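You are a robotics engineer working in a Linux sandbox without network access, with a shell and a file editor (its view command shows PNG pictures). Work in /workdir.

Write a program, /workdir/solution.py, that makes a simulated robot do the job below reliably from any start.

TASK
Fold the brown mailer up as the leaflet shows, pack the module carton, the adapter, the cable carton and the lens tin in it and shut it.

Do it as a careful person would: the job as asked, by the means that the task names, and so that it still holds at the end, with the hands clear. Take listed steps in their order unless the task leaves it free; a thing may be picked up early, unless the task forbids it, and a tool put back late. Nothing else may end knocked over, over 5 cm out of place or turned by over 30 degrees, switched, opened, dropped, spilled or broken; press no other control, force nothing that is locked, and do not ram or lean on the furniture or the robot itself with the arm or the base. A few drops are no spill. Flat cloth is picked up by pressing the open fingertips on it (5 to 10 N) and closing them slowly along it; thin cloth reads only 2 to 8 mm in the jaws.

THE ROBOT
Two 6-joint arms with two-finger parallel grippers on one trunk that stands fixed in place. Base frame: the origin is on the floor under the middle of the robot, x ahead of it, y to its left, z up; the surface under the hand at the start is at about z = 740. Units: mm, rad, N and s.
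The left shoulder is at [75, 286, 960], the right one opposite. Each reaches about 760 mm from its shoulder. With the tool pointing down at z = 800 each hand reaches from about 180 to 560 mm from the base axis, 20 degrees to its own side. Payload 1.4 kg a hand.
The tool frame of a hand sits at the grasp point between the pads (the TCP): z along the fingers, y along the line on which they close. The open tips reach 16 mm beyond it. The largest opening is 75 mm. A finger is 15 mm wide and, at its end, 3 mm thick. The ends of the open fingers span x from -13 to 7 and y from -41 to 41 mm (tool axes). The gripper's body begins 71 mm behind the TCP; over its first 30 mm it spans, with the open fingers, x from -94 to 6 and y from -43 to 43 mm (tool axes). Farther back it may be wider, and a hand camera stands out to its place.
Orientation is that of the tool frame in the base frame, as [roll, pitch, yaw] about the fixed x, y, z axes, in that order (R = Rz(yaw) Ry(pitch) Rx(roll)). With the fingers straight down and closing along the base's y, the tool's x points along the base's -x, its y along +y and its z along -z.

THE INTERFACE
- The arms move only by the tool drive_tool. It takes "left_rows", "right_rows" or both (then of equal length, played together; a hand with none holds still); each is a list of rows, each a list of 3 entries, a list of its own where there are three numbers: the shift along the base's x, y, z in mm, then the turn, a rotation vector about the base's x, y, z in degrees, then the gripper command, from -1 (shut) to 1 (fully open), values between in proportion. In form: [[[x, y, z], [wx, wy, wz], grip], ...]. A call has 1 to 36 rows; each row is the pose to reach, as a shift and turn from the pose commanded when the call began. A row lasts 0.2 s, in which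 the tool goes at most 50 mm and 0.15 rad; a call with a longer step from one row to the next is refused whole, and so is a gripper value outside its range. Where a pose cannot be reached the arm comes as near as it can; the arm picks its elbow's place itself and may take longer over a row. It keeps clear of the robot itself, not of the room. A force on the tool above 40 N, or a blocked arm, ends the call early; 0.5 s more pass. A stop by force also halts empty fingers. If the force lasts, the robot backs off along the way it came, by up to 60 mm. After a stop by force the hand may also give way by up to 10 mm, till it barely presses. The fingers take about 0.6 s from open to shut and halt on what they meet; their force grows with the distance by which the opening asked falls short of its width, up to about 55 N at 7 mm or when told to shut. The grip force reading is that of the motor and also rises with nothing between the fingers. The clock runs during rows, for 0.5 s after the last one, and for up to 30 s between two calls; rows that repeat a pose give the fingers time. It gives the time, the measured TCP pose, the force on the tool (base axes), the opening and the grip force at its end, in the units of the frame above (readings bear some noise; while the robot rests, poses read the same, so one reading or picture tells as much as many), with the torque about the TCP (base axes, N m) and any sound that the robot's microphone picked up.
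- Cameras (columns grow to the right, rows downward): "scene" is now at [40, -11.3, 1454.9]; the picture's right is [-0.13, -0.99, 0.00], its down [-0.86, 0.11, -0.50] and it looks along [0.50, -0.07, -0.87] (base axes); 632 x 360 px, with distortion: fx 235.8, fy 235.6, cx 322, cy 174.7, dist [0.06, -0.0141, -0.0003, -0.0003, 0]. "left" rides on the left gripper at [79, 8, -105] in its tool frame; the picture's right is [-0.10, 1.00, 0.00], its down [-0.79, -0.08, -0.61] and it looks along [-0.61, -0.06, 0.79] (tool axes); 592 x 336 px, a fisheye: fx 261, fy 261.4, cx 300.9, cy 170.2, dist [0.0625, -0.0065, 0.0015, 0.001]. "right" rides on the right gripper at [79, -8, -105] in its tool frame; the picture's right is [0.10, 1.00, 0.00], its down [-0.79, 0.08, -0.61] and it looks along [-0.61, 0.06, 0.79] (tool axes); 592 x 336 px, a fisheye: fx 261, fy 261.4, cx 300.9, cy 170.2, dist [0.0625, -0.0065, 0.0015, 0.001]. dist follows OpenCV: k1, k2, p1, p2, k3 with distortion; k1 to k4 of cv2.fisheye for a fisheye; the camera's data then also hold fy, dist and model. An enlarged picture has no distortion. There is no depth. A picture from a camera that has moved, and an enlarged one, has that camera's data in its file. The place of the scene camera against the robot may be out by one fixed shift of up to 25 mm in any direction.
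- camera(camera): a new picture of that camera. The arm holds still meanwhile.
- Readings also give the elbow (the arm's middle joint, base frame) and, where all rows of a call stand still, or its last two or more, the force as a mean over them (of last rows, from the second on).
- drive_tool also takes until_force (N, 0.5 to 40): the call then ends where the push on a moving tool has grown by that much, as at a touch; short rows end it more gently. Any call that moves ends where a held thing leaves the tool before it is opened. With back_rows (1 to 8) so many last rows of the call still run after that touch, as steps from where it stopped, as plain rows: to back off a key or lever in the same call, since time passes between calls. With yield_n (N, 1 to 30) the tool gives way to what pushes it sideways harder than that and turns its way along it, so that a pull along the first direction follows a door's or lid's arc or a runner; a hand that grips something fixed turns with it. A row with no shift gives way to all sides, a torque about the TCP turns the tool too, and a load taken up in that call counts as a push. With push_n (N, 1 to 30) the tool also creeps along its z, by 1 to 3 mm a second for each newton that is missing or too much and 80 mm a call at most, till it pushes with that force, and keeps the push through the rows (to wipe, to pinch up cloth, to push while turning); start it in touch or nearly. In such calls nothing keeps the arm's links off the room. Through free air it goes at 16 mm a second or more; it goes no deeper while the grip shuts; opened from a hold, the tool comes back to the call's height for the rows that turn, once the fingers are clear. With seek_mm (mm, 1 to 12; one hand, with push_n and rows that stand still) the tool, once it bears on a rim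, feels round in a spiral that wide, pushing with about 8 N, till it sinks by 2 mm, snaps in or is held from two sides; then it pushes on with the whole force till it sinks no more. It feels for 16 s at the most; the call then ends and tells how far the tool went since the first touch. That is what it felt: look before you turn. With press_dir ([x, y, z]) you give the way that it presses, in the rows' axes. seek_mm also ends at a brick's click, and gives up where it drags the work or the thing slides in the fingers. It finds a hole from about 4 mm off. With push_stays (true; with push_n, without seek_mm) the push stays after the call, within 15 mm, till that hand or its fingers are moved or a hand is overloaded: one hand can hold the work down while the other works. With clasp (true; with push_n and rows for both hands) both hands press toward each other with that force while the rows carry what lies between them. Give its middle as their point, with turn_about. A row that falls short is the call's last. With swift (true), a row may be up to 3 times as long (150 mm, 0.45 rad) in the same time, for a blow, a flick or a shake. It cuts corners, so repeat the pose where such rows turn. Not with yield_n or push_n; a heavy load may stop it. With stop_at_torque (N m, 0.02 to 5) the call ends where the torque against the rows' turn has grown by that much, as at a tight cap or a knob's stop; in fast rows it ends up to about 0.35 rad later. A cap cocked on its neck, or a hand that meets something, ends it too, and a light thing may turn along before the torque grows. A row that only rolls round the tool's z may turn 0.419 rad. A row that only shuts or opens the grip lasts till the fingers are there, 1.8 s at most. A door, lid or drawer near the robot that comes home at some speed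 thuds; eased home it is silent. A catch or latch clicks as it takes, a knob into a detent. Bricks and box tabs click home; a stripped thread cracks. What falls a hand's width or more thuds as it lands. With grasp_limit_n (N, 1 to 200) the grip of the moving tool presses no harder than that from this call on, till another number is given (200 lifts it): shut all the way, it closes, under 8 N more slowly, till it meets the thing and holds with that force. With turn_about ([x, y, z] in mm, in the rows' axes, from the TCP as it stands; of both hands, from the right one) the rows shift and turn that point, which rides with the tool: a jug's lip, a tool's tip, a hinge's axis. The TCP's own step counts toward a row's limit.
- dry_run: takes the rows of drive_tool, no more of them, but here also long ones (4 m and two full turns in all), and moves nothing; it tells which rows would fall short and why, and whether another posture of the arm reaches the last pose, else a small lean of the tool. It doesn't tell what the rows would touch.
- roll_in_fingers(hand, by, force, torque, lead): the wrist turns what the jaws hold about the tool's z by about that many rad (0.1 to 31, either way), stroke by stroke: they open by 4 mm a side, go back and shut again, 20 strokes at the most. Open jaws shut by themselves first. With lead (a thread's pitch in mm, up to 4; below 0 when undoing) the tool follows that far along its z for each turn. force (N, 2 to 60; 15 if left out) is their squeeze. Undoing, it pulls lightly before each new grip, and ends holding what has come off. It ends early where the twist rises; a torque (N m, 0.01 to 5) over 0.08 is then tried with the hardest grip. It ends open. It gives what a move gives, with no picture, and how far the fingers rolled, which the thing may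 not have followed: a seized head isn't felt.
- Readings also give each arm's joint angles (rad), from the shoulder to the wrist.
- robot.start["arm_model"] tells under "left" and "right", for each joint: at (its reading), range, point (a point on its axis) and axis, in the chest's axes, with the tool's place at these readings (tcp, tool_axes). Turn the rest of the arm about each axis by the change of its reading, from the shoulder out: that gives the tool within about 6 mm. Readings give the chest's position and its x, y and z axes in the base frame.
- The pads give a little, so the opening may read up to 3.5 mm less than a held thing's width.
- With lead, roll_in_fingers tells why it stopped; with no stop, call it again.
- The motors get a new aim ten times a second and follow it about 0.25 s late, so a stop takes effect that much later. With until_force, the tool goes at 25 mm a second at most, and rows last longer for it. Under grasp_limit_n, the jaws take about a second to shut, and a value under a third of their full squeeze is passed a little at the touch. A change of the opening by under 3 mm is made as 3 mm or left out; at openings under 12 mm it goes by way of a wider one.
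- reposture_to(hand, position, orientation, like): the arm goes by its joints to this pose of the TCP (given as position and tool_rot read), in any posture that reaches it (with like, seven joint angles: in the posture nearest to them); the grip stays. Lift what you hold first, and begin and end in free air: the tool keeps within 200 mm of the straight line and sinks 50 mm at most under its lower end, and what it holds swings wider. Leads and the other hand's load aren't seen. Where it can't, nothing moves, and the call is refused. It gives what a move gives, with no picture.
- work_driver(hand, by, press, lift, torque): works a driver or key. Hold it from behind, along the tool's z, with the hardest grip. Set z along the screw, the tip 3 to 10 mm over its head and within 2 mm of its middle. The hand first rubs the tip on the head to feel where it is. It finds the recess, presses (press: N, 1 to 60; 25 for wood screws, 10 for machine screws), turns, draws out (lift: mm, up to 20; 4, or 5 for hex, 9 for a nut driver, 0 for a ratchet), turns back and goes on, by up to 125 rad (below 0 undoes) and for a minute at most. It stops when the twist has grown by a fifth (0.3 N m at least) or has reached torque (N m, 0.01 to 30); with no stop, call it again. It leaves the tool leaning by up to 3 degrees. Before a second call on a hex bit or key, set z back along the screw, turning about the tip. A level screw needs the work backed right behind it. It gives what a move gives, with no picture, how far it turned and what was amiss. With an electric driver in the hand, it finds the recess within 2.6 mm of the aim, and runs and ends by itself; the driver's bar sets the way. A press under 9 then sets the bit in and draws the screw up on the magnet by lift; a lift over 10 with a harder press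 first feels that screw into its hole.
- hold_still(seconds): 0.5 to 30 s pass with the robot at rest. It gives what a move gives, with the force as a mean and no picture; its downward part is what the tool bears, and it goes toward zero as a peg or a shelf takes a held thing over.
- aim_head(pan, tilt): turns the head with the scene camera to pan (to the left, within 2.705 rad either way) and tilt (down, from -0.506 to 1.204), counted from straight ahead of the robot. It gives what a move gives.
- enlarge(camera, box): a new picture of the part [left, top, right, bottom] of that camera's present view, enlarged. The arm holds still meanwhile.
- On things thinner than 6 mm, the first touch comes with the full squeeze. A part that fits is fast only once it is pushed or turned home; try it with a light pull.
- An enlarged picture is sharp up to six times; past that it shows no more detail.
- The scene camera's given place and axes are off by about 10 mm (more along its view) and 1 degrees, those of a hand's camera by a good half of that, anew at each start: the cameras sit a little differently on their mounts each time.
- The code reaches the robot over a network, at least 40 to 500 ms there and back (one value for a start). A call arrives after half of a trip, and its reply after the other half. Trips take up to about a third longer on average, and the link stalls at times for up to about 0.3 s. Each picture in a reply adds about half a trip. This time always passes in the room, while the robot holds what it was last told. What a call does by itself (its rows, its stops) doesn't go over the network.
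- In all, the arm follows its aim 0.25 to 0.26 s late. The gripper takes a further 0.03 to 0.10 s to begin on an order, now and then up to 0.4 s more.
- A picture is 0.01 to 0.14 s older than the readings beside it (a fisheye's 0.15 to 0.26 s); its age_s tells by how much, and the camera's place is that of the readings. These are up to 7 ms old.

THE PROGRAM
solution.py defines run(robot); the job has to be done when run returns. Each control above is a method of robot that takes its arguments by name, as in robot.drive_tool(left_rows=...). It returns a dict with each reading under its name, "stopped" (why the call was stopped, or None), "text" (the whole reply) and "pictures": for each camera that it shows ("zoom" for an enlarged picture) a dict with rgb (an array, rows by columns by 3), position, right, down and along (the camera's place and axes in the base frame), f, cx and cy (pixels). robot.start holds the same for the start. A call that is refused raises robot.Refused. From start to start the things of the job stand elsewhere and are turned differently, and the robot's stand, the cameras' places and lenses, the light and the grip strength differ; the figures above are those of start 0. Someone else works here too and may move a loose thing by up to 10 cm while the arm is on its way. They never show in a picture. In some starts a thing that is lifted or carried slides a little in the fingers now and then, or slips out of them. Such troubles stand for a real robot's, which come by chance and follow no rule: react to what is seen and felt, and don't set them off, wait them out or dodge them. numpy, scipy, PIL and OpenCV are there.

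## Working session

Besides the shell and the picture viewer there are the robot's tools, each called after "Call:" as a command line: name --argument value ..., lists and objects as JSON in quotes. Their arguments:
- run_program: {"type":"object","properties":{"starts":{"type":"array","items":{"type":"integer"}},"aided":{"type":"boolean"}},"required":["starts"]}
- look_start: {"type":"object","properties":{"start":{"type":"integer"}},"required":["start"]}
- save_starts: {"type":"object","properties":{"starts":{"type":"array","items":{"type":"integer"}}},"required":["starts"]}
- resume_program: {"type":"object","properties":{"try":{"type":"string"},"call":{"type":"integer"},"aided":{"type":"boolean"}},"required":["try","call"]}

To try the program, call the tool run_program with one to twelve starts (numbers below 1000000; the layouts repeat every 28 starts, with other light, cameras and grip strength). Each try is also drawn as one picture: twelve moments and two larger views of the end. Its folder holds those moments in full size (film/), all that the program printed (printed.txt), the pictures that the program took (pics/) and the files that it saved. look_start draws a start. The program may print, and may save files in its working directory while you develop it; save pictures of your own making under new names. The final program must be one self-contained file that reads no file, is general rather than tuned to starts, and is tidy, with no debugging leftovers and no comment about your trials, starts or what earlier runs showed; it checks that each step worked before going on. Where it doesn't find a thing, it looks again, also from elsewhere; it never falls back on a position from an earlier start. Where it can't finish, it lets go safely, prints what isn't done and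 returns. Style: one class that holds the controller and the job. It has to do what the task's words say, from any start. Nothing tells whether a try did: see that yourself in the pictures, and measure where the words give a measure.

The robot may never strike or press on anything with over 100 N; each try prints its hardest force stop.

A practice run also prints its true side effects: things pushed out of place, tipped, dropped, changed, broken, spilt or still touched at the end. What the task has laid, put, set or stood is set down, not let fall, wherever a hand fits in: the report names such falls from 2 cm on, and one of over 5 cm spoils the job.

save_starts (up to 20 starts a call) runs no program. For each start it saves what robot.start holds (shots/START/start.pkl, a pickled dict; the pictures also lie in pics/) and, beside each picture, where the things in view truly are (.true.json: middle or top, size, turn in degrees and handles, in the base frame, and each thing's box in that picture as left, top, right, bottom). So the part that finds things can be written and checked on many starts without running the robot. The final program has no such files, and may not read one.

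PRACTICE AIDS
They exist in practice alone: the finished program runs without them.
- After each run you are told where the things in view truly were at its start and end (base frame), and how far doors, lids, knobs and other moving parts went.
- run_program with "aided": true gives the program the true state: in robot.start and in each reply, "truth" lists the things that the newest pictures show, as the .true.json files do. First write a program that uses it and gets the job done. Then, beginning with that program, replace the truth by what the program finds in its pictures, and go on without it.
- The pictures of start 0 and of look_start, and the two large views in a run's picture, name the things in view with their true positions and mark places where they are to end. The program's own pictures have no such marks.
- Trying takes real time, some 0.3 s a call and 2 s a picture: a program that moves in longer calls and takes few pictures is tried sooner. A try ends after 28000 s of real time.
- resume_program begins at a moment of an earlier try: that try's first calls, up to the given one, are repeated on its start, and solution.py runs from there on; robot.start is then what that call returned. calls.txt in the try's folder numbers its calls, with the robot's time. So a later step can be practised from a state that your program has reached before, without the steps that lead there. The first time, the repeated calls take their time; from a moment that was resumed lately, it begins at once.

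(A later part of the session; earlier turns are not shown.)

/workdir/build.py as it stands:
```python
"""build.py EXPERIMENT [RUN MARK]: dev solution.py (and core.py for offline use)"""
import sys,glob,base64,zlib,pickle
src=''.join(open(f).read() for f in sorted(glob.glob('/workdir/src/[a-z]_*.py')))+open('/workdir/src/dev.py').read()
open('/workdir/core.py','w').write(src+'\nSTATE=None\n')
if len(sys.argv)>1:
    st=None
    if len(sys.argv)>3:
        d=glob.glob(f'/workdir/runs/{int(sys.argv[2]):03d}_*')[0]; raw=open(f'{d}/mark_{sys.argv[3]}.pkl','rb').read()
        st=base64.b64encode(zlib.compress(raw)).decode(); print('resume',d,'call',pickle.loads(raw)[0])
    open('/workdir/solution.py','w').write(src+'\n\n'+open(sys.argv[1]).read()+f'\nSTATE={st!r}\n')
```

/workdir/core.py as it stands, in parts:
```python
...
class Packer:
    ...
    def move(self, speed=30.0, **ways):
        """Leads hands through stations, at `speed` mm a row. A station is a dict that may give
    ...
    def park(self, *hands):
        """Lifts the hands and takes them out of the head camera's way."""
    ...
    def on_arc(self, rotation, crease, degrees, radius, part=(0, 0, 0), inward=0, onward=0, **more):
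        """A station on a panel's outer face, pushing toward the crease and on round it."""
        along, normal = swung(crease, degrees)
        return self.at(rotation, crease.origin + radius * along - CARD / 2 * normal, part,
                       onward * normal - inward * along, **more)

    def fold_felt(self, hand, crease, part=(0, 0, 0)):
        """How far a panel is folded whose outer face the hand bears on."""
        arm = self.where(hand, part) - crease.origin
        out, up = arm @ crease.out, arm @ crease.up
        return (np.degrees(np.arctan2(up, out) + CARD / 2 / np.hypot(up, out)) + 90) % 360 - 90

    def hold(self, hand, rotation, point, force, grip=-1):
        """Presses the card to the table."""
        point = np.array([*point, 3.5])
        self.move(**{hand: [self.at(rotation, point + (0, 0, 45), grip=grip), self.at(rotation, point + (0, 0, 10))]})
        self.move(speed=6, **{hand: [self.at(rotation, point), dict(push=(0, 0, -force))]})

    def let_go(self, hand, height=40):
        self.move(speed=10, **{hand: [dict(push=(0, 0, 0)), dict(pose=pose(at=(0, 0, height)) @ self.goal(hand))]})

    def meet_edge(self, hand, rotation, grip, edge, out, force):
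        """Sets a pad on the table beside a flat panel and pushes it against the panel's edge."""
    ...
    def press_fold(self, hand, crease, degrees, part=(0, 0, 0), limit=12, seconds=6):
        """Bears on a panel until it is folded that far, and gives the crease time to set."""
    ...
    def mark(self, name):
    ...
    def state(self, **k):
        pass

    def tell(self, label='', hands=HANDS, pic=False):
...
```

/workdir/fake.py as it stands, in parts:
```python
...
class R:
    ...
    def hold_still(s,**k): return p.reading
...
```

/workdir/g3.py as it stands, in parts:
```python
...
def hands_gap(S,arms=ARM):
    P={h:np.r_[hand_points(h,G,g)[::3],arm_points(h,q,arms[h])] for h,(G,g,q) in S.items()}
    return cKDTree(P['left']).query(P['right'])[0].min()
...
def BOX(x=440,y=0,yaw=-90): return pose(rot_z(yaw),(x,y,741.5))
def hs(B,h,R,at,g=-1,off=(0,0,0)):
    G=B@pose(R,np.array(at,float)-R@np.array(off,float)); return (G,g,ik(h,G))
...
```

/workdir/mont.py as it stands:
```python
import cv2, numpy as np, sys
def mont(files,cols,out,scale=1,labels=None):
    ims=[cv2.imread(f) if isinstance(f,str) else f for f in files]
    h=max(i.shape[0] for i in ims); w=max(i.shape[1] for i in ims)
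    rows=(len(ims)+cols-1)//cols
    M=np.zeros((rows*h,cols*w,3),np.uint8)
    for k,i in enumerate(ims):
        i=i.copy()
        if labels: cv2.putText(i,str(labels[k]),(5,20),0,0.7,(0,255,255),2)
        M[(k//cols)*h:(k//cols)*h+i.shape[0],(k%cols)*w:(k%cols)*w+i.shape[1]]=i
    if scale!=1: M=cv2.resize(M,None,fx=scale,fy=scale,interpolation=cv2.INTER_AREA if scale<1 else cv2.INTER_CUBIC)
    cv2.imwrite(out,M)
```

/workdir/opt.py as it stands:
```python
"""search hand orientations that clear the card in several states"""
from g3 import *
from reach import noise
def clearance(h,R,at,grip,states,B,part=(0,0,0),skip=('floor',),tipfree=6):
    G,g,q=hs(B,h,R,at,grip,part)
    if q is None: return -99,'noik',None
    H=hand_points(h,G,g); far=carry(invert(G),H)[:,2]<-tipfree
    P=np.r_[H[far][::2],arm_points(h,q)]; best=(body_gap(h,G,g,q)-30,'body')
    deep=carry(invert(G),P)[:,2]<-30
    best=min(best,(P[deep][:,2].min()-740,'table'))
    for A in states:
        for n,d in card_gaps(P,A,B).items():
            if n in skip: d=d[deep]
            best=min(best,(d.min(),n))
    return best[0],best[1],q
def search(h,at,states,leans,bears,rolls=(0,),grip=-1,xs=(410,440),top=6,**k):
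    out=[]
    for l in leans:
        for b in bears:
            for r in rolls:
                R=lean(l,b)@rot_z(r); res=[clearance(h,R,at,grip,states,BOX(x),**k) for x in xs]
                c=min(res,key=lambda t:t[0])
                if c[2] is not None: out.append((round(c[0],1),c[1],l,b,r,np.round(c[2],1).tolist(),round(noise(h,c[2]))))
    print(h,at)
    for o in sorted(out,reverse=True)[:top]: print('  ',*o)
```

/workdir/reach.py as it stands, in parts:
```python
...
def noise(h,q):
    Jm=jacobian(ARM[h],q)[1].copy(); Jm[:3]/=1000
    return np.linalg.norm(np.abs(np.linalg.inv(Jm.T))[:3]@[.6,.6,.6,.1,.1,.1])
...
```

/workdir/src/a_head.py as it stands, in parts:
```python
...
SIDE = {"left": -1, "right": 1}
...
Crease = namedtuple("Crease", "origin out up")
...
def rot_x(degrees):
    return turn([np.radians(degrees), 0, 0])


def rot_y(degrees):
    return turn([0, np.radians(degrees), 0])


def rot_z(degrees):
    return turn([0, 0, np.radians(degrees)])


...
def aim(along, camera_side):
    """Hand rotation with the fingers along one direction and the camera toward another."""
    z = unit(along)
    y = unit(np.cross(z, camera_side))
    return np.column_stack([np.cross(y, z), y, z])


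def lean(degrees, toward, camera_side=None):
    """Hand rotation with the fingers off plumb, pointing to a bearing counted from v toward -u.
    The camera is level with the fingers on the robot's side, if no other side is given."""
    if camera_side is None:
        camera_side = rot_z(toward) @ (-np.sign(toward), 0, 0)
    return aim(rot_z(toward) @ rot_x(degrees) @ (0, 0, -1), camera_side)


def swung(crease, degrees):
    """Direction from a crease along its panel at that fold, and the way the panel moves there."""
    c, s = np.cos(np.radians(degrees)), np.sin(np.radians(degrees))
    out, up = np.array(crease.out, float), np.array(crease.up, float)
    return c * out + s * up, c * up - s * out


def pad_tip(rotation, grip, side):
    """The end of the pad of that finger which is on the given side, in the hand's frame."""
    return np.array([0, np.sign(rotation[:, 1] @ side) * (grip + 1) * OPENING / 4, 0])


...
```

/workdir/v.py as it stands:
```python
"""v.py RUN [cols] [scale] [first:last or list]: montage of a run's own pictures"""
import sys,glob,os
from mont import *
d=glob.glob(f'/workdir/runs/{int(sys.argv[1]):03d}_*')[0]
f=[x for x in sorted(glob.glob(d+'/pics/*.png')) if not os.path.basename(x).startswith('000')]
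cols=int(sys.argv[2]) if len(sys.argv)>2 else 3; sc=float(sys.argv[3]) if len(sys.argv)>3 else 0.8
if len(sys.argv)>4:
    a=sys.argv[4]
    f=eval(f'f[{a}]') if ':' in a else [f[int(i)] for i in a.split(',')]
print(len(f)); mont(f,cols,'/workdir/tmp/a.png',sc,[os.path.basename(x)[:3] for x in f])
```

```bash
cd /workdir && cat > x.py <<'E'
def experiment(p):
    # floor lift and front wall
    U=68
    p.hold('left',lean(40,-100,(-1,0,0)),(-50,90),16); p.tell('hold',['left'])
    R=lean(20,0,(1,0,0)); back=Crease(np.array([U,56.5,0]),(0,-1,0),(0,0,1))
    part=p.meet_edge('right',R,0.0,(U,-113.8),(0,-1,0),3.5); p.tell('edge',['right'])
    for t,r,n,f in [(3,170,3.5,0.5),(8,170,3.5,1),(16,169,3,1.5),(30,168,2.5,1.5),(45,166,1.5,1.2),(60,160,0.5,1.2),(78,146,0.5,1.2)]:
        p.state(tilt=t,B=t); p.move(speed=5 if t<10 else 9,right=[p.on_arc(lean(min(20,90-t),0,(1,0,0)),back,t,r,part,n,f)]); p.tell(f'to {t}',['right'])
    def pinch(floor,wall,**k):
        at=back.origin+113*swung(back,floor)[0]+33*swung(back,wall)[0]
        return p.at(lean(90-wall,0,(1,0,0)),at,**k)
    p.move(speed=8,right=[pinch(77,81,grip=-1,rows=5),dict(rows=2)]); p.tell(f'pinch {p.reading["right_finger_gap"]}',['right'])
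    p.robot.hold_still(seconds=3)
    p.state(tilt=55,B=55,F=20); p.move(speed=10,right=[pinch(55,70,push=(0,0,0))]); p.tell(f'down',['right'])
    p.let_go('left',25); p.move(left=[p.at(lean(40,-100,(-1,0,0)),(-200,60,190))]); p.tell('free',['right'])
    for a,b in [(30,76),(12,83)]:
        p.state(tilt=a,B=42,F=b-a); p.move(speed=10,right=[pinch(a,b,push=(0,0,-1))]); p.tell(f'down {a}',['right'])
    p.state(tilt=0,F=90); p.move(speed=8,right=[pinch(0,90,push=(0,0,-3))]); p.tell('down',['right'])
    RL=lean(40,-90,(-1,0,0))
    p.move(left=[p.at(RL,(-70,8,80))]); p.hold('left',RL,(-66,8),14); p.tell('hold'); p.mark('upright')
    R=lean(10,0,(1,0,0)); front=Crease(np.array([U,-56.5,0]),(0,-1,0),(0,0,1)); part=pad_tip(R,0,(0,-1,0))
    p.move(speed=8,right=[p.on_arc(R,front,88,36,part,0,1,grip=0,rows=4)]); p.tell('open',['right'])
    for t,r,n,f in [(90,45,0,2.5),(105,44,0,3),(125,44,0,4),(150,44,0,5)]:
        p.state(F=t); p.move(speed=5,right=[p.on_arc(R,front,t,r,part,n,f)]); p.tell(f'to {t} felt {p.fold_felt("right",front,part):.0f}',['right'])
    print('felt',p.press_fold('right',front,152,part)); p.tell('set',[])
    p.state(F=90); p.move(speed=8,right=[p.on_arc(R,front,t,r,part) for t,r in[(125,46),(100,48),(70,55),(65,85)]]); p.tell('done',[]); p.mark('front')
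    # back wall
    def back(u): return Crease(np.array([u,56.5,0]),(0,1,0),(0,0,1))
    p.move(right=[p.at(lean(35,50),(160,-30,130),grip=-1),p.on_arc(lean(58,60),back(165),30,188)]); 
    p.let_go('left',75); p.move(left=[p.at(lean(45,-80),(-125,-15,75))]); p.hold('left',lean(45,-80),(-125,-15),14); p.tell('hold',['left']); p.mark('half')
    p.move(speed=12,right=[p.on_arc(lean(58,60),back(110),25,190),p.on_arc(lean(58,62),back(56),25,190)]); p.tell('hook',['right'])
    for t,r,u,l,b,f in [(42,188,56,58,68,0.3),(60,184,56,58,78,0.7),(85,182,56,55,90,1.2),(108,175,50,45,90,1.5),(118,110,20,35,90,2.5),(135,100,10,35,90,3),(146,75,10,35,90,4.5),(150,46,10,35,90,7)]:
        p.state(B=t+3); p.move(speed=10,right=[p.on_arc(lean(l,b),back(u),t,r,onward=f)]); p.tell(f'to {t} felt {p.fold_felt("right",back(u)):.0f}',['right'])
    print('felt',p.press_fold('right',back(10),150)); p.tell('set',[])
    p.state(B=88); p.move(speed=10,right=[p.on_arc(lean(35,90),back(u),t,r) for t,r,u in [(125,50,10),(100,60,20),(70,70,40)]]+[p.at(lean(35,80),(190,100,70))]); p.tell('done',[]); p.mark('back')
    p.let_go('left',75); p.park(); p.tell('end',[],pic=True); p.mark('walls')
E
python3 build.py x.py 16 edge && python3 fake.py v | cut -c1-150 | sed -n '9,20p;26,50p'
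```

```text
resume /workdir/runs/016_start4 call 35
8 r6 [ 0.8  0.4  1.8  0.7  1.8 -0.9]  l:B=-1.5(z0) table=0.8  r:F=-1.4(z-3)  hands 111 cmd 116 body 52
9 r5 [ 0.7  0.4  1.6  0.8  1.8 -0.9]  l:B=-1.5(z0) table=0.8  r:F=-1.5(z-9)  hands 94 cmd 105 body 52
10 r6 [ 0.6  0.7  1.2  1.1  1.7 -1. ]  l:B=-1.5(z0) table=0.8  r:F=0.0(z-0)  hands 70 cmd 90 body 52
11 r7 [ 0.6  0.7  1.2  1.1  1.7 -1. ]  l:B=-1.5(z0) table=0.8  r:F=-1.5(z-5)  hands 71 cmd 95 body 52
12 r6 [ 0.8  0.4  1.7  0.7  1.8 -0.9]  l:B=-1.5(z0) table=0.8  r:F=-1.5(z-12)  hands 100 cmd 112 body 52
13 l7 [ 0.4  1.1  0.9  1.   0.9 -1.1]  l: r:F=-1.5(z-12)  hands 87 cmd 90 body 65Traceback (most recent call last):
  File "/workdir/fake.py", line 23, in <module>
    try: g['experiment'](p); print('ok',len(frames))
         ~~~~~~~~~~~~~~~^^^
  File "/workdir/solution.py", line 710, in experiment
    p.let_go('left',25); p.move(left=[p.at(lean(40,-100,(-1,0,0)),(-200,60,190))]); p.tell('free',['right'])
                         ~~~~~~^^^^^^^^^^^^^^^^^^^^^^^^^^^^^^^^^^^^^^^^^^^^^^^^^^^
  File "/workdir/solution.py", line 387, in move
    rows = self.plan(ways, speed)
  File "/workdir/solution.py", line 368, in plan
    raise Trouble(f"the {hand} hand cannot reach {np.round(end[:3, 3])}")
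<run_path>.Trouble: the left hand cannot reach [488. 184. 931.]
```

```bash
cd /workdir && sed -i 's/p.move(left=\[p.at(lean(40,-100,(-1,0,0)),(-200,60,190))\])/p.move(left=[p.at(lean(40,-90,(-1,0,0)),(-205,88,60))])/; s/p.move(left=\[p.at(RL,(-70,8,80))\])/p.move(left=[p.at(RL,(-205,8,85)),p.at(RL,(-70,8,80))])/' x.py && python3 build.py x.py 16 edge && python3 fake.py v | cut -c1-150 | sed -n '15,24p;28,50p'
```

```text
resume /workdir/runs/016_start4 call 35
14 l6 [ 0.1  0.9  1.3  1.   0.9 -1.5]  l: r:F=-1.5(z-12)  hands 171 cmd 171 body 92
15 r5 [ 0.8  0.5  1.8  0.7  1.7 -0.9]  l: r:F=-1.5(z0)  hands 175 cmd 179 body 92
16 r4 [ 0.7  0.6  1.8  0.7  1.6 -0.9]  l: r:F=-1.5(z0)  hands 176 cmd 178 body 92
17 r4 [ 0.7  0.7  1.7  0.8  1.6 -0.9]  l: r:F=-1.5(z-0)  hands 175 cmd 175 body 92
18 l8 [ 0.4  0.6  1.7  0.6  1.  -1.1]  l: r:F=-1.5(z-0)  hands 25 cmd 25 body 94
19 l4 [ 0.4  0.7  1.8  0.4  1.  -1. ]  l: r:F=-1.5(z-0)  hands 13 cmd 16 body 94
20 l7 [ 0.4  0.8  1.8  0.3  1.  -1. ]  l:floor=-1.1(z0) table=1.1  r:F=-1.5(z-0)  hands 13 cmd 44 body 88
21 r4 [ 0.7  0.6  1.8  0.6  1.7 -0.9]  l:floor=-1.1(z0) table=1.1  r:F=1.3(z0)  hands 13 cmd 53 body 88
22 r3 [ 0.7  0.6  1.8  0.7  1.7 -0.9]  l:floor=-1.1(z0) table=1.1  r:F=0.0(z-0)  hands 15 cmd 56 body 88
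23 r3 [ 0.7  0.6  1.7  0.7  1.7 -0.9]  l:floor=-1.1(z0) table=1.1  r:F=0.0(z0)  hands 12 cmd 51 body 88
felt 150.0086473018165
26 r15 [ 0.8  0.5  1.8  0.7  1.7 -0.8]  l:floor=-1.1(z0) table=1.1  r: hands 38 cmd 75 body 88
27 r31 [-0.1  1.2  1.   0.4  0.7  0.7]  l:floor=-1.1(z0) table=1.1  r: hands 254 cmd 296 body 70
28 l11 [ 0.4  0.6  1.7  0.6  1.  -1. ]  l: r: hands 252 cmd 255 body 70
29 l16 [0.1 0.6 1.9 0.4 0.8 0.4]  l: r: hands 352 cmd 356 body 70
30 l3 [0.1 0.8 2.  0.2 0.8 0.4]  l: r: hands 360 cmd 360 body 70
31 l7 [0.1 0.8 2.  0.2 0.8 0.4]  l:lO=-0.1(z0)  r: hands 359 cmd 382 body 70
32 r10 [0.1 1.3 0.8 0.3 0.8 0.9]  l:lO=-0.1(z0)  r: hands 268 cmd 288 body 61
33 r6 [0.1 1.1 0.9 0.5 0.7 0.8]  l:lO=-0.1(z0)  r:K=-1.5(z-12)  hands 254 cmd 282 body 73
34 r6 [0.1 1.  0.9 0.7 0.6 0.5]  l:lO=-0.1(z0)  r:K=-1.5(z-17)  hands 243 cmd 279 body 80
35 r9 [0.2 0.9 1.1 1.  0.6 0.2]  l:lO=-0.1(z0)  r: hands 237 cmd 273 body 90
36 r8 [0.3 0.6 1.5 0.8 0.8 0.3]  l:lO=-0.1(z0)  r: hands 215 cmd 247 body 91
37 r8 [0.4 0.7 1.5 0.7 1.  0.4]  l:lO=-0.1(z0)  r:L=-0.3(z0)  hands 170 cmd 193 body 91
38 r4 [0.4 0.7 1.6 0.6 1.  0.4]  l:lO=-0.1(z0)  r:L=-0.1(z-0)  hands 147 cmd 181 body 91
39 r4 [0.4 0.8 1.6 0.5 1.  0.4]  l:lO=-0.1(z0)  r:L=-0.6(z0)  hands 136 cmd 186 body 89
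40 r4 [0.4 0.9 1.5 0.5 1.  0.4]  l:lO=-0.1(z0)  r:B=-1.3(z-0)  hands 135 cmd 187 body 79
[0]    short 0.0 7.0
felt 149.9998292415542
41 r28 [-0.   1.   1.1  1.   1.   0.1]  l:lO=-0.1(z0)  r: hands 335 cmd 372 body 82
42 l11 [0.1 0.6 1.9 0.4 0.8 0.4]  l: r: hands 328 cmd 329 body 82
43 l11 [-0.4 -0.1  1.9  1.4  1.6 -0.4] r11 [-0.4 -0.1  1.9  1.3  1.6 -0.5]  l: r: hands 527 cmd 526 body 110
ok 44
```

```bash
cd /workdir && sed -i 's/RL=lean(40,-90,(-1,0,0))/RL=lean(38,-85)/; s/p.at(RL,(-70,8,80))\]); p.hold(.left.,RL,(-66,8),14)/p.at(RL,(-60,12,80))]); p.hold("left",RL,(-50,12),14)/; s/p.at(RL,(-205,8,85))/p.at(RL,(-205,12,85))/' x.py && python3 build.py x.py 16 edge && python3 fake.py v | cut -c1-150 | sed -n '19,28p'
```

```text
resume /workdir/runs/016_start4 call 35
18 l20 [0.3 0.7 1.6 0.6 1.  0.5]  l: r:F=-1.5(z-0)  hands 48 cmd 49 body 94
19 l4 [0.3 0.9 1.6 0.4 1.  0.5]  l: r:F=-1.5(z-0)  hands 47 cmd 49 body 85
20 l7 [0.3 0.9 1.6 0.4 1.  0.5]  l:floor=0.2(z0)  r:F=-1.5(z-0)  hands 49 cmd 85 body 78
21 r4 [ 0.7  0.6  1.8  0.6  1.7 -0.9]  l:floor=0.2(z0)  r:F=1.3(z0)  hands 50 cmd 90 body 78
22 r3 [ 0.7  0.6  1.8  0.7  1.7 -0.9]  l:floor=0.2(z0)  r:F=0.0(z-0)  hands 53 cmd 99 body 78
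23 r3 [ 0.7  0.6  1.7  0.7  1.7 -0.9]  l:floor=0.2(z0)  r:F=0.0(z0)  hands 49 cmd 92 body 78
24 r4 [ 0.7  0.7  1.7  0.7  1.7 -0.9]  l:floor=0.2(z0)  r:F=-0.0(z0)  hands 44 cmd 86 body 78
25 r5 [ 0.7  0.7  1.6  0.7  1.7 -1. ]  l:floor=0.2(z0)  r:F=-0.0(z0)  hands 40 cmd 75 body 78
[0]    short 1.99 5.0
felt 150.0086473018165
```

Call:
resume_program --try "runs/016_start4" --call 35 --aided true

```text
start 4: the program ran to its end; ended at 185 s after 53 calls; force stops 0; side effects: none; picture: runs/024_start4/film.png
truly, at the start (base frame, mm): brown mailer middle [469.0, -13.0, 741.0], turned -95.0 degrees; module carton middle [560.0, 412.0, 752.0], turned -91.0 degrees; brown mailer inside top [473.0, -14.0, 743.0], turned -95.0 degrees; adapter middle [460.0, 298.0, 749.0], turned -128.0 degrees; cable carton middle [516.0, -383.0, 748.0], turned 75.0 degrees; lens tin middle [606.0, -279.0, 750.0], turned -121.0 degrees; brown mailer left front ear middle [395.0, 113.0, 741.0], turned to -0.0 degrees (shut 90.0, open 0.0); brown mailer left inner wall middle [486.0, 177.0, 741.0], turned to 0.0 degrees (shut 90.0, open 0.0); brown mailer left wall top middle [483.0, 146.0, 741.0], turned to 0.0 degrees (shut 90.0, open 0.0); brown mailer left outer wall middle [480.0, 114.0, 741.0], turned to -0.0 degrees (shut 90.0, open 0.0); brown mailer front wall middle [384.0, -6.0, 741.0], turned to 0.0 degrees (shut 90.0, open 0.0); brown mailer left back ear middle [563.0, 98.0, 741.0], turned to 0.0 degrees (shut 90.0, open 0.0); brown mailer back wall middle [554.0, -21.0, 741.0], turned to -0.0 degrees (shut 90.0, open 0.0); brown mailer right front ear middle [374.0, -125.0, 741.0], turned to -0.0 degrees (shut 90.0, open 0.0); brown mailer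 left lid wing middle [648.0, 79.0, 741.0], turned to 0.0 degrees (shut 90.0, open 0.0); brown mailer right inner wall middle [451.0, -204.0, 741.0], turned to 0.0 degrees (shut 90.0, open 0.0)
truly, at the end (base frame, mm): brown mailer middle [418.0, -15.0, 742.0], turned -89.0 degrees; module carton middle [560.0, 412.0, 752.0], turned -91.0 degrees; brown mailer inside top [422.0, -15.0, 743.0], turned -89.0 degrees; adapter middle [460.0, 298.0, 749.0], turned -128.0 degrees; cable carton middle [516.0, -383.0, 748.0], turned 75.0 degrees; lens tin middle [606.0, -279.0, 750.0], turned -121.0 degrees; power lead middle [455.0, 507.0, 742.0]; brown mailer right inner wall middle [422.0, -207.0, 742.0], turned to 0.0 degrees (shut 90.0, open 0.0); brown mailer right front ear middle [357.0, -136.0, 769.0], turned to -9.1 degrees (shut 90.0, open 0.0); brown mailer right wall top middle [421.0, -175.0, 742.0], turned to -0.1 degrees (shut 90.0, open 0.0); brown mailer left inner wall middle [414.0, 177.0, 742.0], turned to 0.1 degrees (shut 90.0, open 0.0); power lead middle [455.0, 602.0, 742.0]; brown mailer right lid wing middle [477.0, -122.0, 855.0], turned to 0.1 degrees (shut 90.0, open 0.0); brown mailer left front ear middle [352.0, 103.0, 769.0], turned to -9.1 degrees (shut 90.0, open 0.0); brown mailer right outer wall middle [420.0, -142.0, 742.0], turned to 0.1 degrees (shut 90.0, open 0.0); brown mailer left wall top middle [415.0, 145.0, 742.0], turned to 0.5 degrees (shut 90.0, open 0.0)
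truly, parts that move: brown mailer left front ear turns from 90 (shut) to 0 (open) degrees: -0 at the start, -22 to -0 on the way, -9.1 at the end; brown mailer left inner wall turns from 90 (shut) to 0 (open) degrees: 0 at the start, 0 to 0.1 on the way, 0.1 at the end; brown mailer left wall top turns from 90 (shut) to 0 (open) degrees: 0 at the start, -0.1 to 0.5 on the way, 0.5 at the end; brown mailer left outer wall turns from 90 (shut) to 0 (open) degrees: -0 at the start, -0 to 2.4 on the way, -0 at the end; brown mailer front wall turns from 90 (shut) to 0 (open) degrees: 0 at the start, 0 to 144.3 on the way, 83.8 at the end; brown mailer left back ear turns from 90 (shut) to 0 (open) degrees: 0 at the start, -22.8 to 0.2 on the way, -8.9 at the end; brown mailer back wall turns from 90 (shut) to 0 (open) degrees: -0 at the start, -0 to 146.1 on the way, 146.1 at the end; brown mailer right front ear turns from 90 (shut) to 0 (open) degrees: -0 at the start, -22 to -0 on the way, -9.1 at the end
.7
[58] open: B=36 F=77 box[416.0,-14.0,741.0] -90 t0 | r at[69.8,-46.7,33.7] err[1.8,-6.2,-5.5] F[3,-4,-1]
[59] to 90 felt 88: B=35 F=82 box[417.0,-15.0,741.0] -89 t0 | r at[69.9,-40.4,44.6] err[1.9,-1.1,-3.7] F[-1,-1,-3]
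[60] to 105 felt 98: B=35 F=90 box[418.0,-15.0,741.0] -89 t0 | r at[69.9,-33.7,45.0] err[1.9,-5.8,-1.1] F[3,-7,2]
[61] to 125 felt 121: B=35 F=114 box[418.0,-15.0,741.0] -89 t0 | r at[69.5,-16.4,42.0] err[1.4,-2.6,1.9] F[2,-6,3]
[62] to 150 felt 142: B=35 F=137 lfe=-4 rfe=-4 box[418.0,-15.0,741.0] -89 t0 | r at[69.5,-3.7,31.7] err[1.5,-3.3,5.1] F[4,-7,10]
[62]    short 10.15 5.0
[63]    short 7.93 6.62
[64]    short 7.3 7.89
[65]    short 5.65 9.06
[66]    short 4.69 9.96
felt 148.91423448272715
[68] set: B=35 F=144 lfe=-22 rfe=-22 box[418.0,-15.0,741.0] -89 t0
[69] done: B=35 F=86 lfe=-9 rfe=-9 box[418.0,-15.0,741.0] -89 t0
MARK front call 69 clock 131.9
[74] hold: B=35 F=86 lfe=-9 box[418.0,-15.0,741.0] -89 t0 | l at[-127.3,-18.3,-0.2] err[-2.3,-3.3,-3.7] F[-1,2,14]
MARK half call 74 clock 146.7
[75] hook: F=86 lfe=-9 box[418.0,-15.0,742.0] -89 t0 | r at[55.9,230.5,78.2] err[-0.1,1.1,-0.7] F[2,-6,1]
[76] to 42 felt 42: F=86 L=2 lO=2 lfe=-9 box[418.0,-15.0,745.0] -89 t2 | r at[56.9,195.6,122.8] err[0.9,-1.6,-1.9] F[-1,10,-2]
[77] to 60 felt 60: F=86 L=4 lO=2 lfe=-9 box[418.0,-15.0,745.0] -89 t2 | r at[57.0,148.0,154.6] err[1.0,-1.8,-4.0] F[0,-8,-1]
[78] to 85 felt 86: F=86 L=7 lO=2 lbe=-2 lfe=-9 box[418.0,-15.0,746.0] -89 t2 | r at[56.3,70.5,174.6] err[0.3,-3.3,-6.6] F[1,6,0]
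[79] to 108 felt 108: F=86 L=7 lO=2 lbe=-2 lfe=-9 box[418.0,-15.0,745.0] -89 t2 | r at[50.1,4.5,163.4] err[0.1,0.7,-3.5] F[0,3,-1]
[80] to 118 felt 122: B=122 L=7 lbe=-1 lfe=-9 box[418.0,-15.0,741.0] -89 t0 | r at[21.2,-0.3,94.7] err[1.2,-6.5,-3.1] F[0,5,0]
[81] to 135 felt 138: B=137 F=86 L=9 lbe=-2 lfe=-9 box[418.0,-15.0,741.0] -89 t0 | r at[10.9,-17.2,69.4] err[0.9,-4.1,-2.4] F[-1,6,2]
[82] to 146 felt 146: B=141 F=86 L=20 lbe=-7 lfe=-9 box[418.0,-15.0,741.0] -89 t0 | r at[8.7,-12.4,48.7] err[-1.3,-7.6,5.5] F[1,-1,6]
[83] to 150 felt 149: B=144 F=85 L=17 lbe=-14 lfe=-9 box[418.0,-15.0,741.0] -89 t0 | r at[8.8,-13.9,44.5] err[-1.2,-31.3,20.2] F[4,-4,15]
[83]    short 1.23 7.0
felt 149.58493587719437
[84] set: B=146 F=84 L=13 lbe=-23 lfe=-9 box[418.0,-15.0,741.0] -89 t0
[85] done: lbe=-9 lfe=-9 rbe=-9 box[418.0,-15.0,741.0] -89 t0
MARK back call 85 clock 178.2
[88] end: lfe=-9 rfe=-9 box[418.0,-15.0,742.0] -89 t0
MARK walls call 88 clock 184.1
real time 113 cpu 1
```

```bash
cd /workdir && head -18 runs/024_start4/printed.txt | cut -c1-180; python3 v.py 24 1 1.3 -1:
```

```text
[37] hold:  box[416.0,-14.0,742.0] -90 t0 | l at[-50.9,87.9,3.4] err[-0.9,-2.0,-0.2] F[-2,0,19]
[39] edge:  box[416.0,-14.0,742.0] -90 t0 | r at[65.8,-94.4,2.7] err[-2.2,1.5,-2.8] F[2,-3,1]
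[40] to 3: B=4 F=1 box[416.0,-14.0,746.0] -90 t4 | r at[66.3,-93.3,15.9] err[-1.7,2.2,2.0] F[-3,0,-2]
[41] to 8: B=8 F=2 lO=1 box[416.0,-14.0,749.0] -90 t8 | r at[66.4,-91.4,29.1] err[-1.6,2.8,0.4] F[0,-4,-1]
[42] to 16: B=15 F=5 lO=1 box[418.0,-14.0,757.0] -90 t16 | r at[67.5,-85.7,53.3] err[-0.5,2.8,1.6] F[-1,-2,-2]
[43] to 30: B=28 F=5 lO=1 box[423.0,-15.0,769.0] -90 t29 | r at[68.0,-69.4,89.8] err[-0.0,2.5,0.6] F[0,-2,-4]
[44] to 45: B=41 F=5 lO=1 box[431.0,-15.0,779.0] -90 t42 | r at[69.1,-46.2,120.6] err[1.1,-2.1,-2.2] F[3,-4,-4]
[45] to 60: B=55 F=5 lO=1 box[441.0,-15.0,788.0] -90 t55 | r at[69.4,-15.0,145.4] err[1.4,-8.1,1.1] F[3,-6,0]
[46] to 78: B=74 F=4 lO=1 box[458.0,-15.0,796.0] -89 t74 | r at[69.3,39.2,149.8] err[1.3,-4.0,3.4] F[2,-5,1]
[47] pinch 2.5: B=76 F=4 lO=1 box[460.0,-15.0,796.0] -89 t76 | r at[68.2,27.1,143.1] err[0.2,1.2,0.4] F[2,-1,0]
[49] down: B=59 F=8 box[444.0,-15.0,791.0] -90 t59 | r at[67.8,-11.6,128.8] err[-0.2,8.0,5.2] F[-1,3,1]
[51] free: F=8 box[444.0,-15.0,791.0] -90 t59 | r at[67.3,-12.7,128.7] err[-0.7,6.9,5.1] F[-1,2,0]
[52] down 30: F=42 box[425.0,-14.0,772.0] -90 t32 | r at[67.6,-47.2,92.2] err[-0.4,2.1,3.7] F[0,-1,4]
[53] down 12: F=69 box[417.0,-14.0,754.0] -90 t13 | r at[67.4,-58.2,58.0] err[-0.6,-0.1,1.7] F[2,-4,2]
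[54] down: F=89 box[416.0,-14.0,741.0] -90 t0 | r at[66.4,-57.1,33.8] err[-1.6,-0.6,0.8] F[2,-4,4]
[57] hold: B=36 F=89 box[416.0,-14.0,741.0] -90 t0 | l at[-51.3,9.3,-0.4] err[-1.2,-2.7,-3.9] F[-1,1,16] | r at[66.9,-56.8,33.3] err[-1.1,-0.3,0.3] F[0,-1,2]
MARK upright call 57 clock 108.7
[58] open: B=36 F=77 box[416.0,-14.0,741.0] -90 t0 | r at[69.8,-46.7,33.7] err[1.8,-6.2,-5.5] F[3,-4,-1]
1
```

View /workdir/runs/024_start4/film.png

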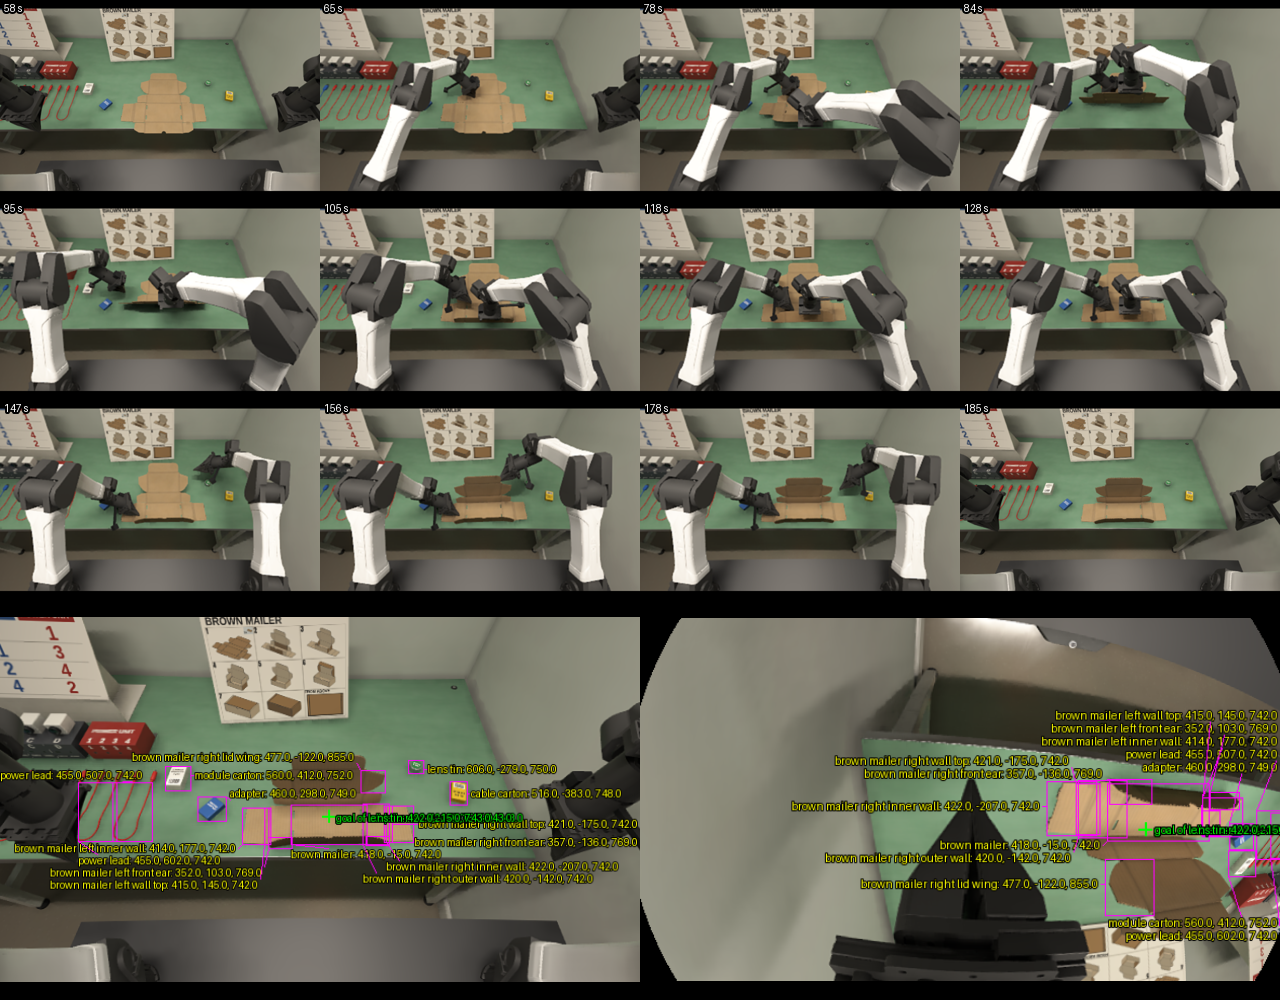

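```bash
cd /workdir && cat >> opt.py <<'E'
def tilt(side,ahead,spin=0,h='right'):
    s=SIDE[h]; return rot_y(s*side)@rot_x(ahead)@rot_z(s*spin)@aim((0,0,-1),(0,-1,0))
def search2(h,at,states,sides,aheads,spins,grip=-1,xs=(410,440),top=4,**k):
    out=[]
    for l in sides:
        for b in aheads:
            for r in spins:
                res=[clearance(h,tilt(l,b,r,h),at,grip,states,BOX(x),**k) for x in xs]
                c=min(res,key=lambda t:t[0])
                if c[2] is not None: out.append((round(c[0],1),c[1],l,b,r,np.round(c[2],1).tolist(),round(noise(h,c[2]))))
    print(h,at)
    for o in sorted(out,reverse=True)[:top]: print('  ',*o)
UP=dict(F=86,B=88); EARS=dict(UP,lfe=88,lbe=78,rfe=88,rbe=78); LEFT=dict(EARS,lfe=90,lbe=90,lO=90,lT=90,lI=90)
E
cat > t2.py <<'E'
from opt import *
for at in [(0,-10,3),(-25,-10,3)]:
  search2('left',at,[UP,EARS,LEFT],(10,20,30),(10,20,30),(0,30,60,90,-30))
for e in (-9,30,60,90,120,145):
  a=np.radians(e); at=np.round((95+40*np.cos(a)+7*np.sin(a),56.5-40*np.sin(a)+7*np.cos(a),25))
  search2('right',at,[dict(UP,rbe=e,rfe=88)],(15,30,45),(0,15,30,45),(0,45,90),tipfree=15,top=3)
E
time python3 t2.py
```

```text
left (0, -10, 3)
   17.7 F 10 10 90 [0.7, 0.9, 1.5, 0.6, 1.6, -0.8] 8
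   13.5 F 20 10 90 [0.7, 0.7, 1.8, 0.3, 1.4, -0.8] 7
   7.2 F 10 20 60 [0.8, 0.8, 1.7, 0.3, 1.7, -0.2] 8
   7.1 F 30 10 90 [0.7, 0.7, 1.9, 0.1, 1.3, -0.8] 7
left (-25, -10, 3)
   17.7 F 10 10 90 [0.7, 0.8, 1.6, 0.5, 1.6, -0.8] 8
   13.5 F 20 10 90 [0.7, 0.7, 1.9, 0.2, 1.4, -0.8] 7
   7.2 F 10 20 60 [0.8, 0.7, 1.8, 0.2, 1.7, -0.3] 7
   7.1 F 30 10 90 [0.6, 0.6, 2.0, 0.0, 1.3, -0.8] 7
right [133.  70.  25.]
   -0.0 rbe 45 45 90 [0.4, 0.7, 2.5, -1.0, 1.3, -0.7] 7
   -0.4 rbe 45 45 0 [0.2, 0.7, 2.4, -0.9, 1.2, 0.7] 6
   -0.7 rbe 45 30 0 [0.1, 0.7, 2.1, -0.4, 1.0, 0.6] 6
right [133.  43.  25.]
   3.6 rbe 45 0 0 [0.1, 1.0, 1.3, 0.7, 0.8, 0.1] 8
   1.2 rW 30 0 0 [0.2, 0.9, 1.5, 0.7, 1.1, 0.2] 7
   0.3 rW 45 15 45 [0.2, 0.6, 2.0, 0.0, 0.9, -0.3] 6
right [121.  25.  25.]
   8.9 rbe 45 0 0 [0.1, 1.0, 1.5, 0.6, 0.8, 0.2] 7
   6.0 rbe 45 15 0 [0.1, 0.8, 1.9, 0.0, 0.9, 0.4] 6
   4.7 rbe 45 30 45 [0.2, 0.6, 2.3, -0.5, 1.1, -0.1] 6
right [102.  16.  25.]
   10.8 rbe 45 30 0 [0.2, 0.6, 2.4, -0.6, 1.1, 0.7] 6
   8.3 rfe 45 45 0 [0.3, 0.7, 2.6, -1.1, 1.3, 0.8] 7
   7.2 rW 45 30 45 [0.3, 0.5, 2.4, -0.6, 1.1, -0.1] 6
right [81. 18. 25.]
   6.6 rbe 45 15 90 [0.4, 0.5, 2.2, -0.2, 1.0, -0.9] 7
   2.6 rbe 15 45 45 [0.6, 0.6, 2.2, -0.4, 1.8, -0.2] 7
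   2.5 rbe 30 15 90 [0.4, 0.6, 2.0, 0.1, 1.2, -1.0] 7
right [66. 28. 25.]
   7.8 rbe 30 45 45 [0.6, 0.6, 2.4, -0.7, 1.7, -0.0] 7
   7.1 rbe 30 30 90 [0.6, 0.5, 2.2, -0.4, 1.5, -0.8] 7
   7.0 rbe 15 45 0 [0.6, 0.5, 2.3, -0.5, 1.8, 0.6] 7
real	0m15.216s
user	0m13.846s
sys	0m1.051s
```

```bash
cd /workdir && cat > t2.py <<'E'
from opt import *
B=BOX(425)
RS=[hs(B,'right',tilt(l,20),at,g) for l,at,g in [(0,(94,-28,14),0.7),(10,(84,-28,60),0.7)]]+[hs(B,'right',tilt(25,45,20),(66,28,25)),hs(B,'right',tilt(32,0,90),(65,-65,25),0.4)]
out=[]
for at in [(-20,-25,3),(-20,-5,3),(-20,15,3)]:
 for l in (15,25,35):
  for a in (10,20,30):
   for sp in (0,30,60,90):
    R=tilt(l,a,sp,'left'); c=clearance('left',R,at,-1,[UP,EARS,LEFT],B)
    if c[0]>4:
        L=hs(B,'left',R,at); out.append((round(c[0],1),c[1],at,l,a,sp,[round(hands_gap({'left':L,'right':r})) for r in RS]))
for o in sorted(out,key=lambda o:-min(o[0]*3,min(o[-1])))[:8]: print(o)
E
time python3 t2.py
```

```text
(np.float64(6.9), 'F', (-20, -5, 3), 15, 30, 0, [37, 46, 47, 30])
(np.float64(5.0), 'F', (-20, -25, 3), 15, 20, 0, [38, 48, 50, 30])
(np.float64(14.6), 'L', (-20, 15, 3), 35, 10, 90, [20, 29, 29, 14])
(np.float64(4.9), 'F', (-20, -5, 3), 15, 30, 30, [9, 15, 17, 2])
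(np.float64(14.8), 'L', (-20, 15, 3), 25, 10, 90, [2, 13, 13, 2])
(np.float64(4.1), 'F', (-20, -25, 3), 15, 10, 60, [1, 1, 3, 1])
(np.float64(8.2), 'F', (-20, -5, 3), 15, 20, 90, [1, 1, 1, 1])
(np.float64(9.8), 'F', (-20, -5, 3), 25, 10, 90, [2, 11, 11, 1])
real	0m6.215s
user	0m5.735s
sys	0m0.390s
```

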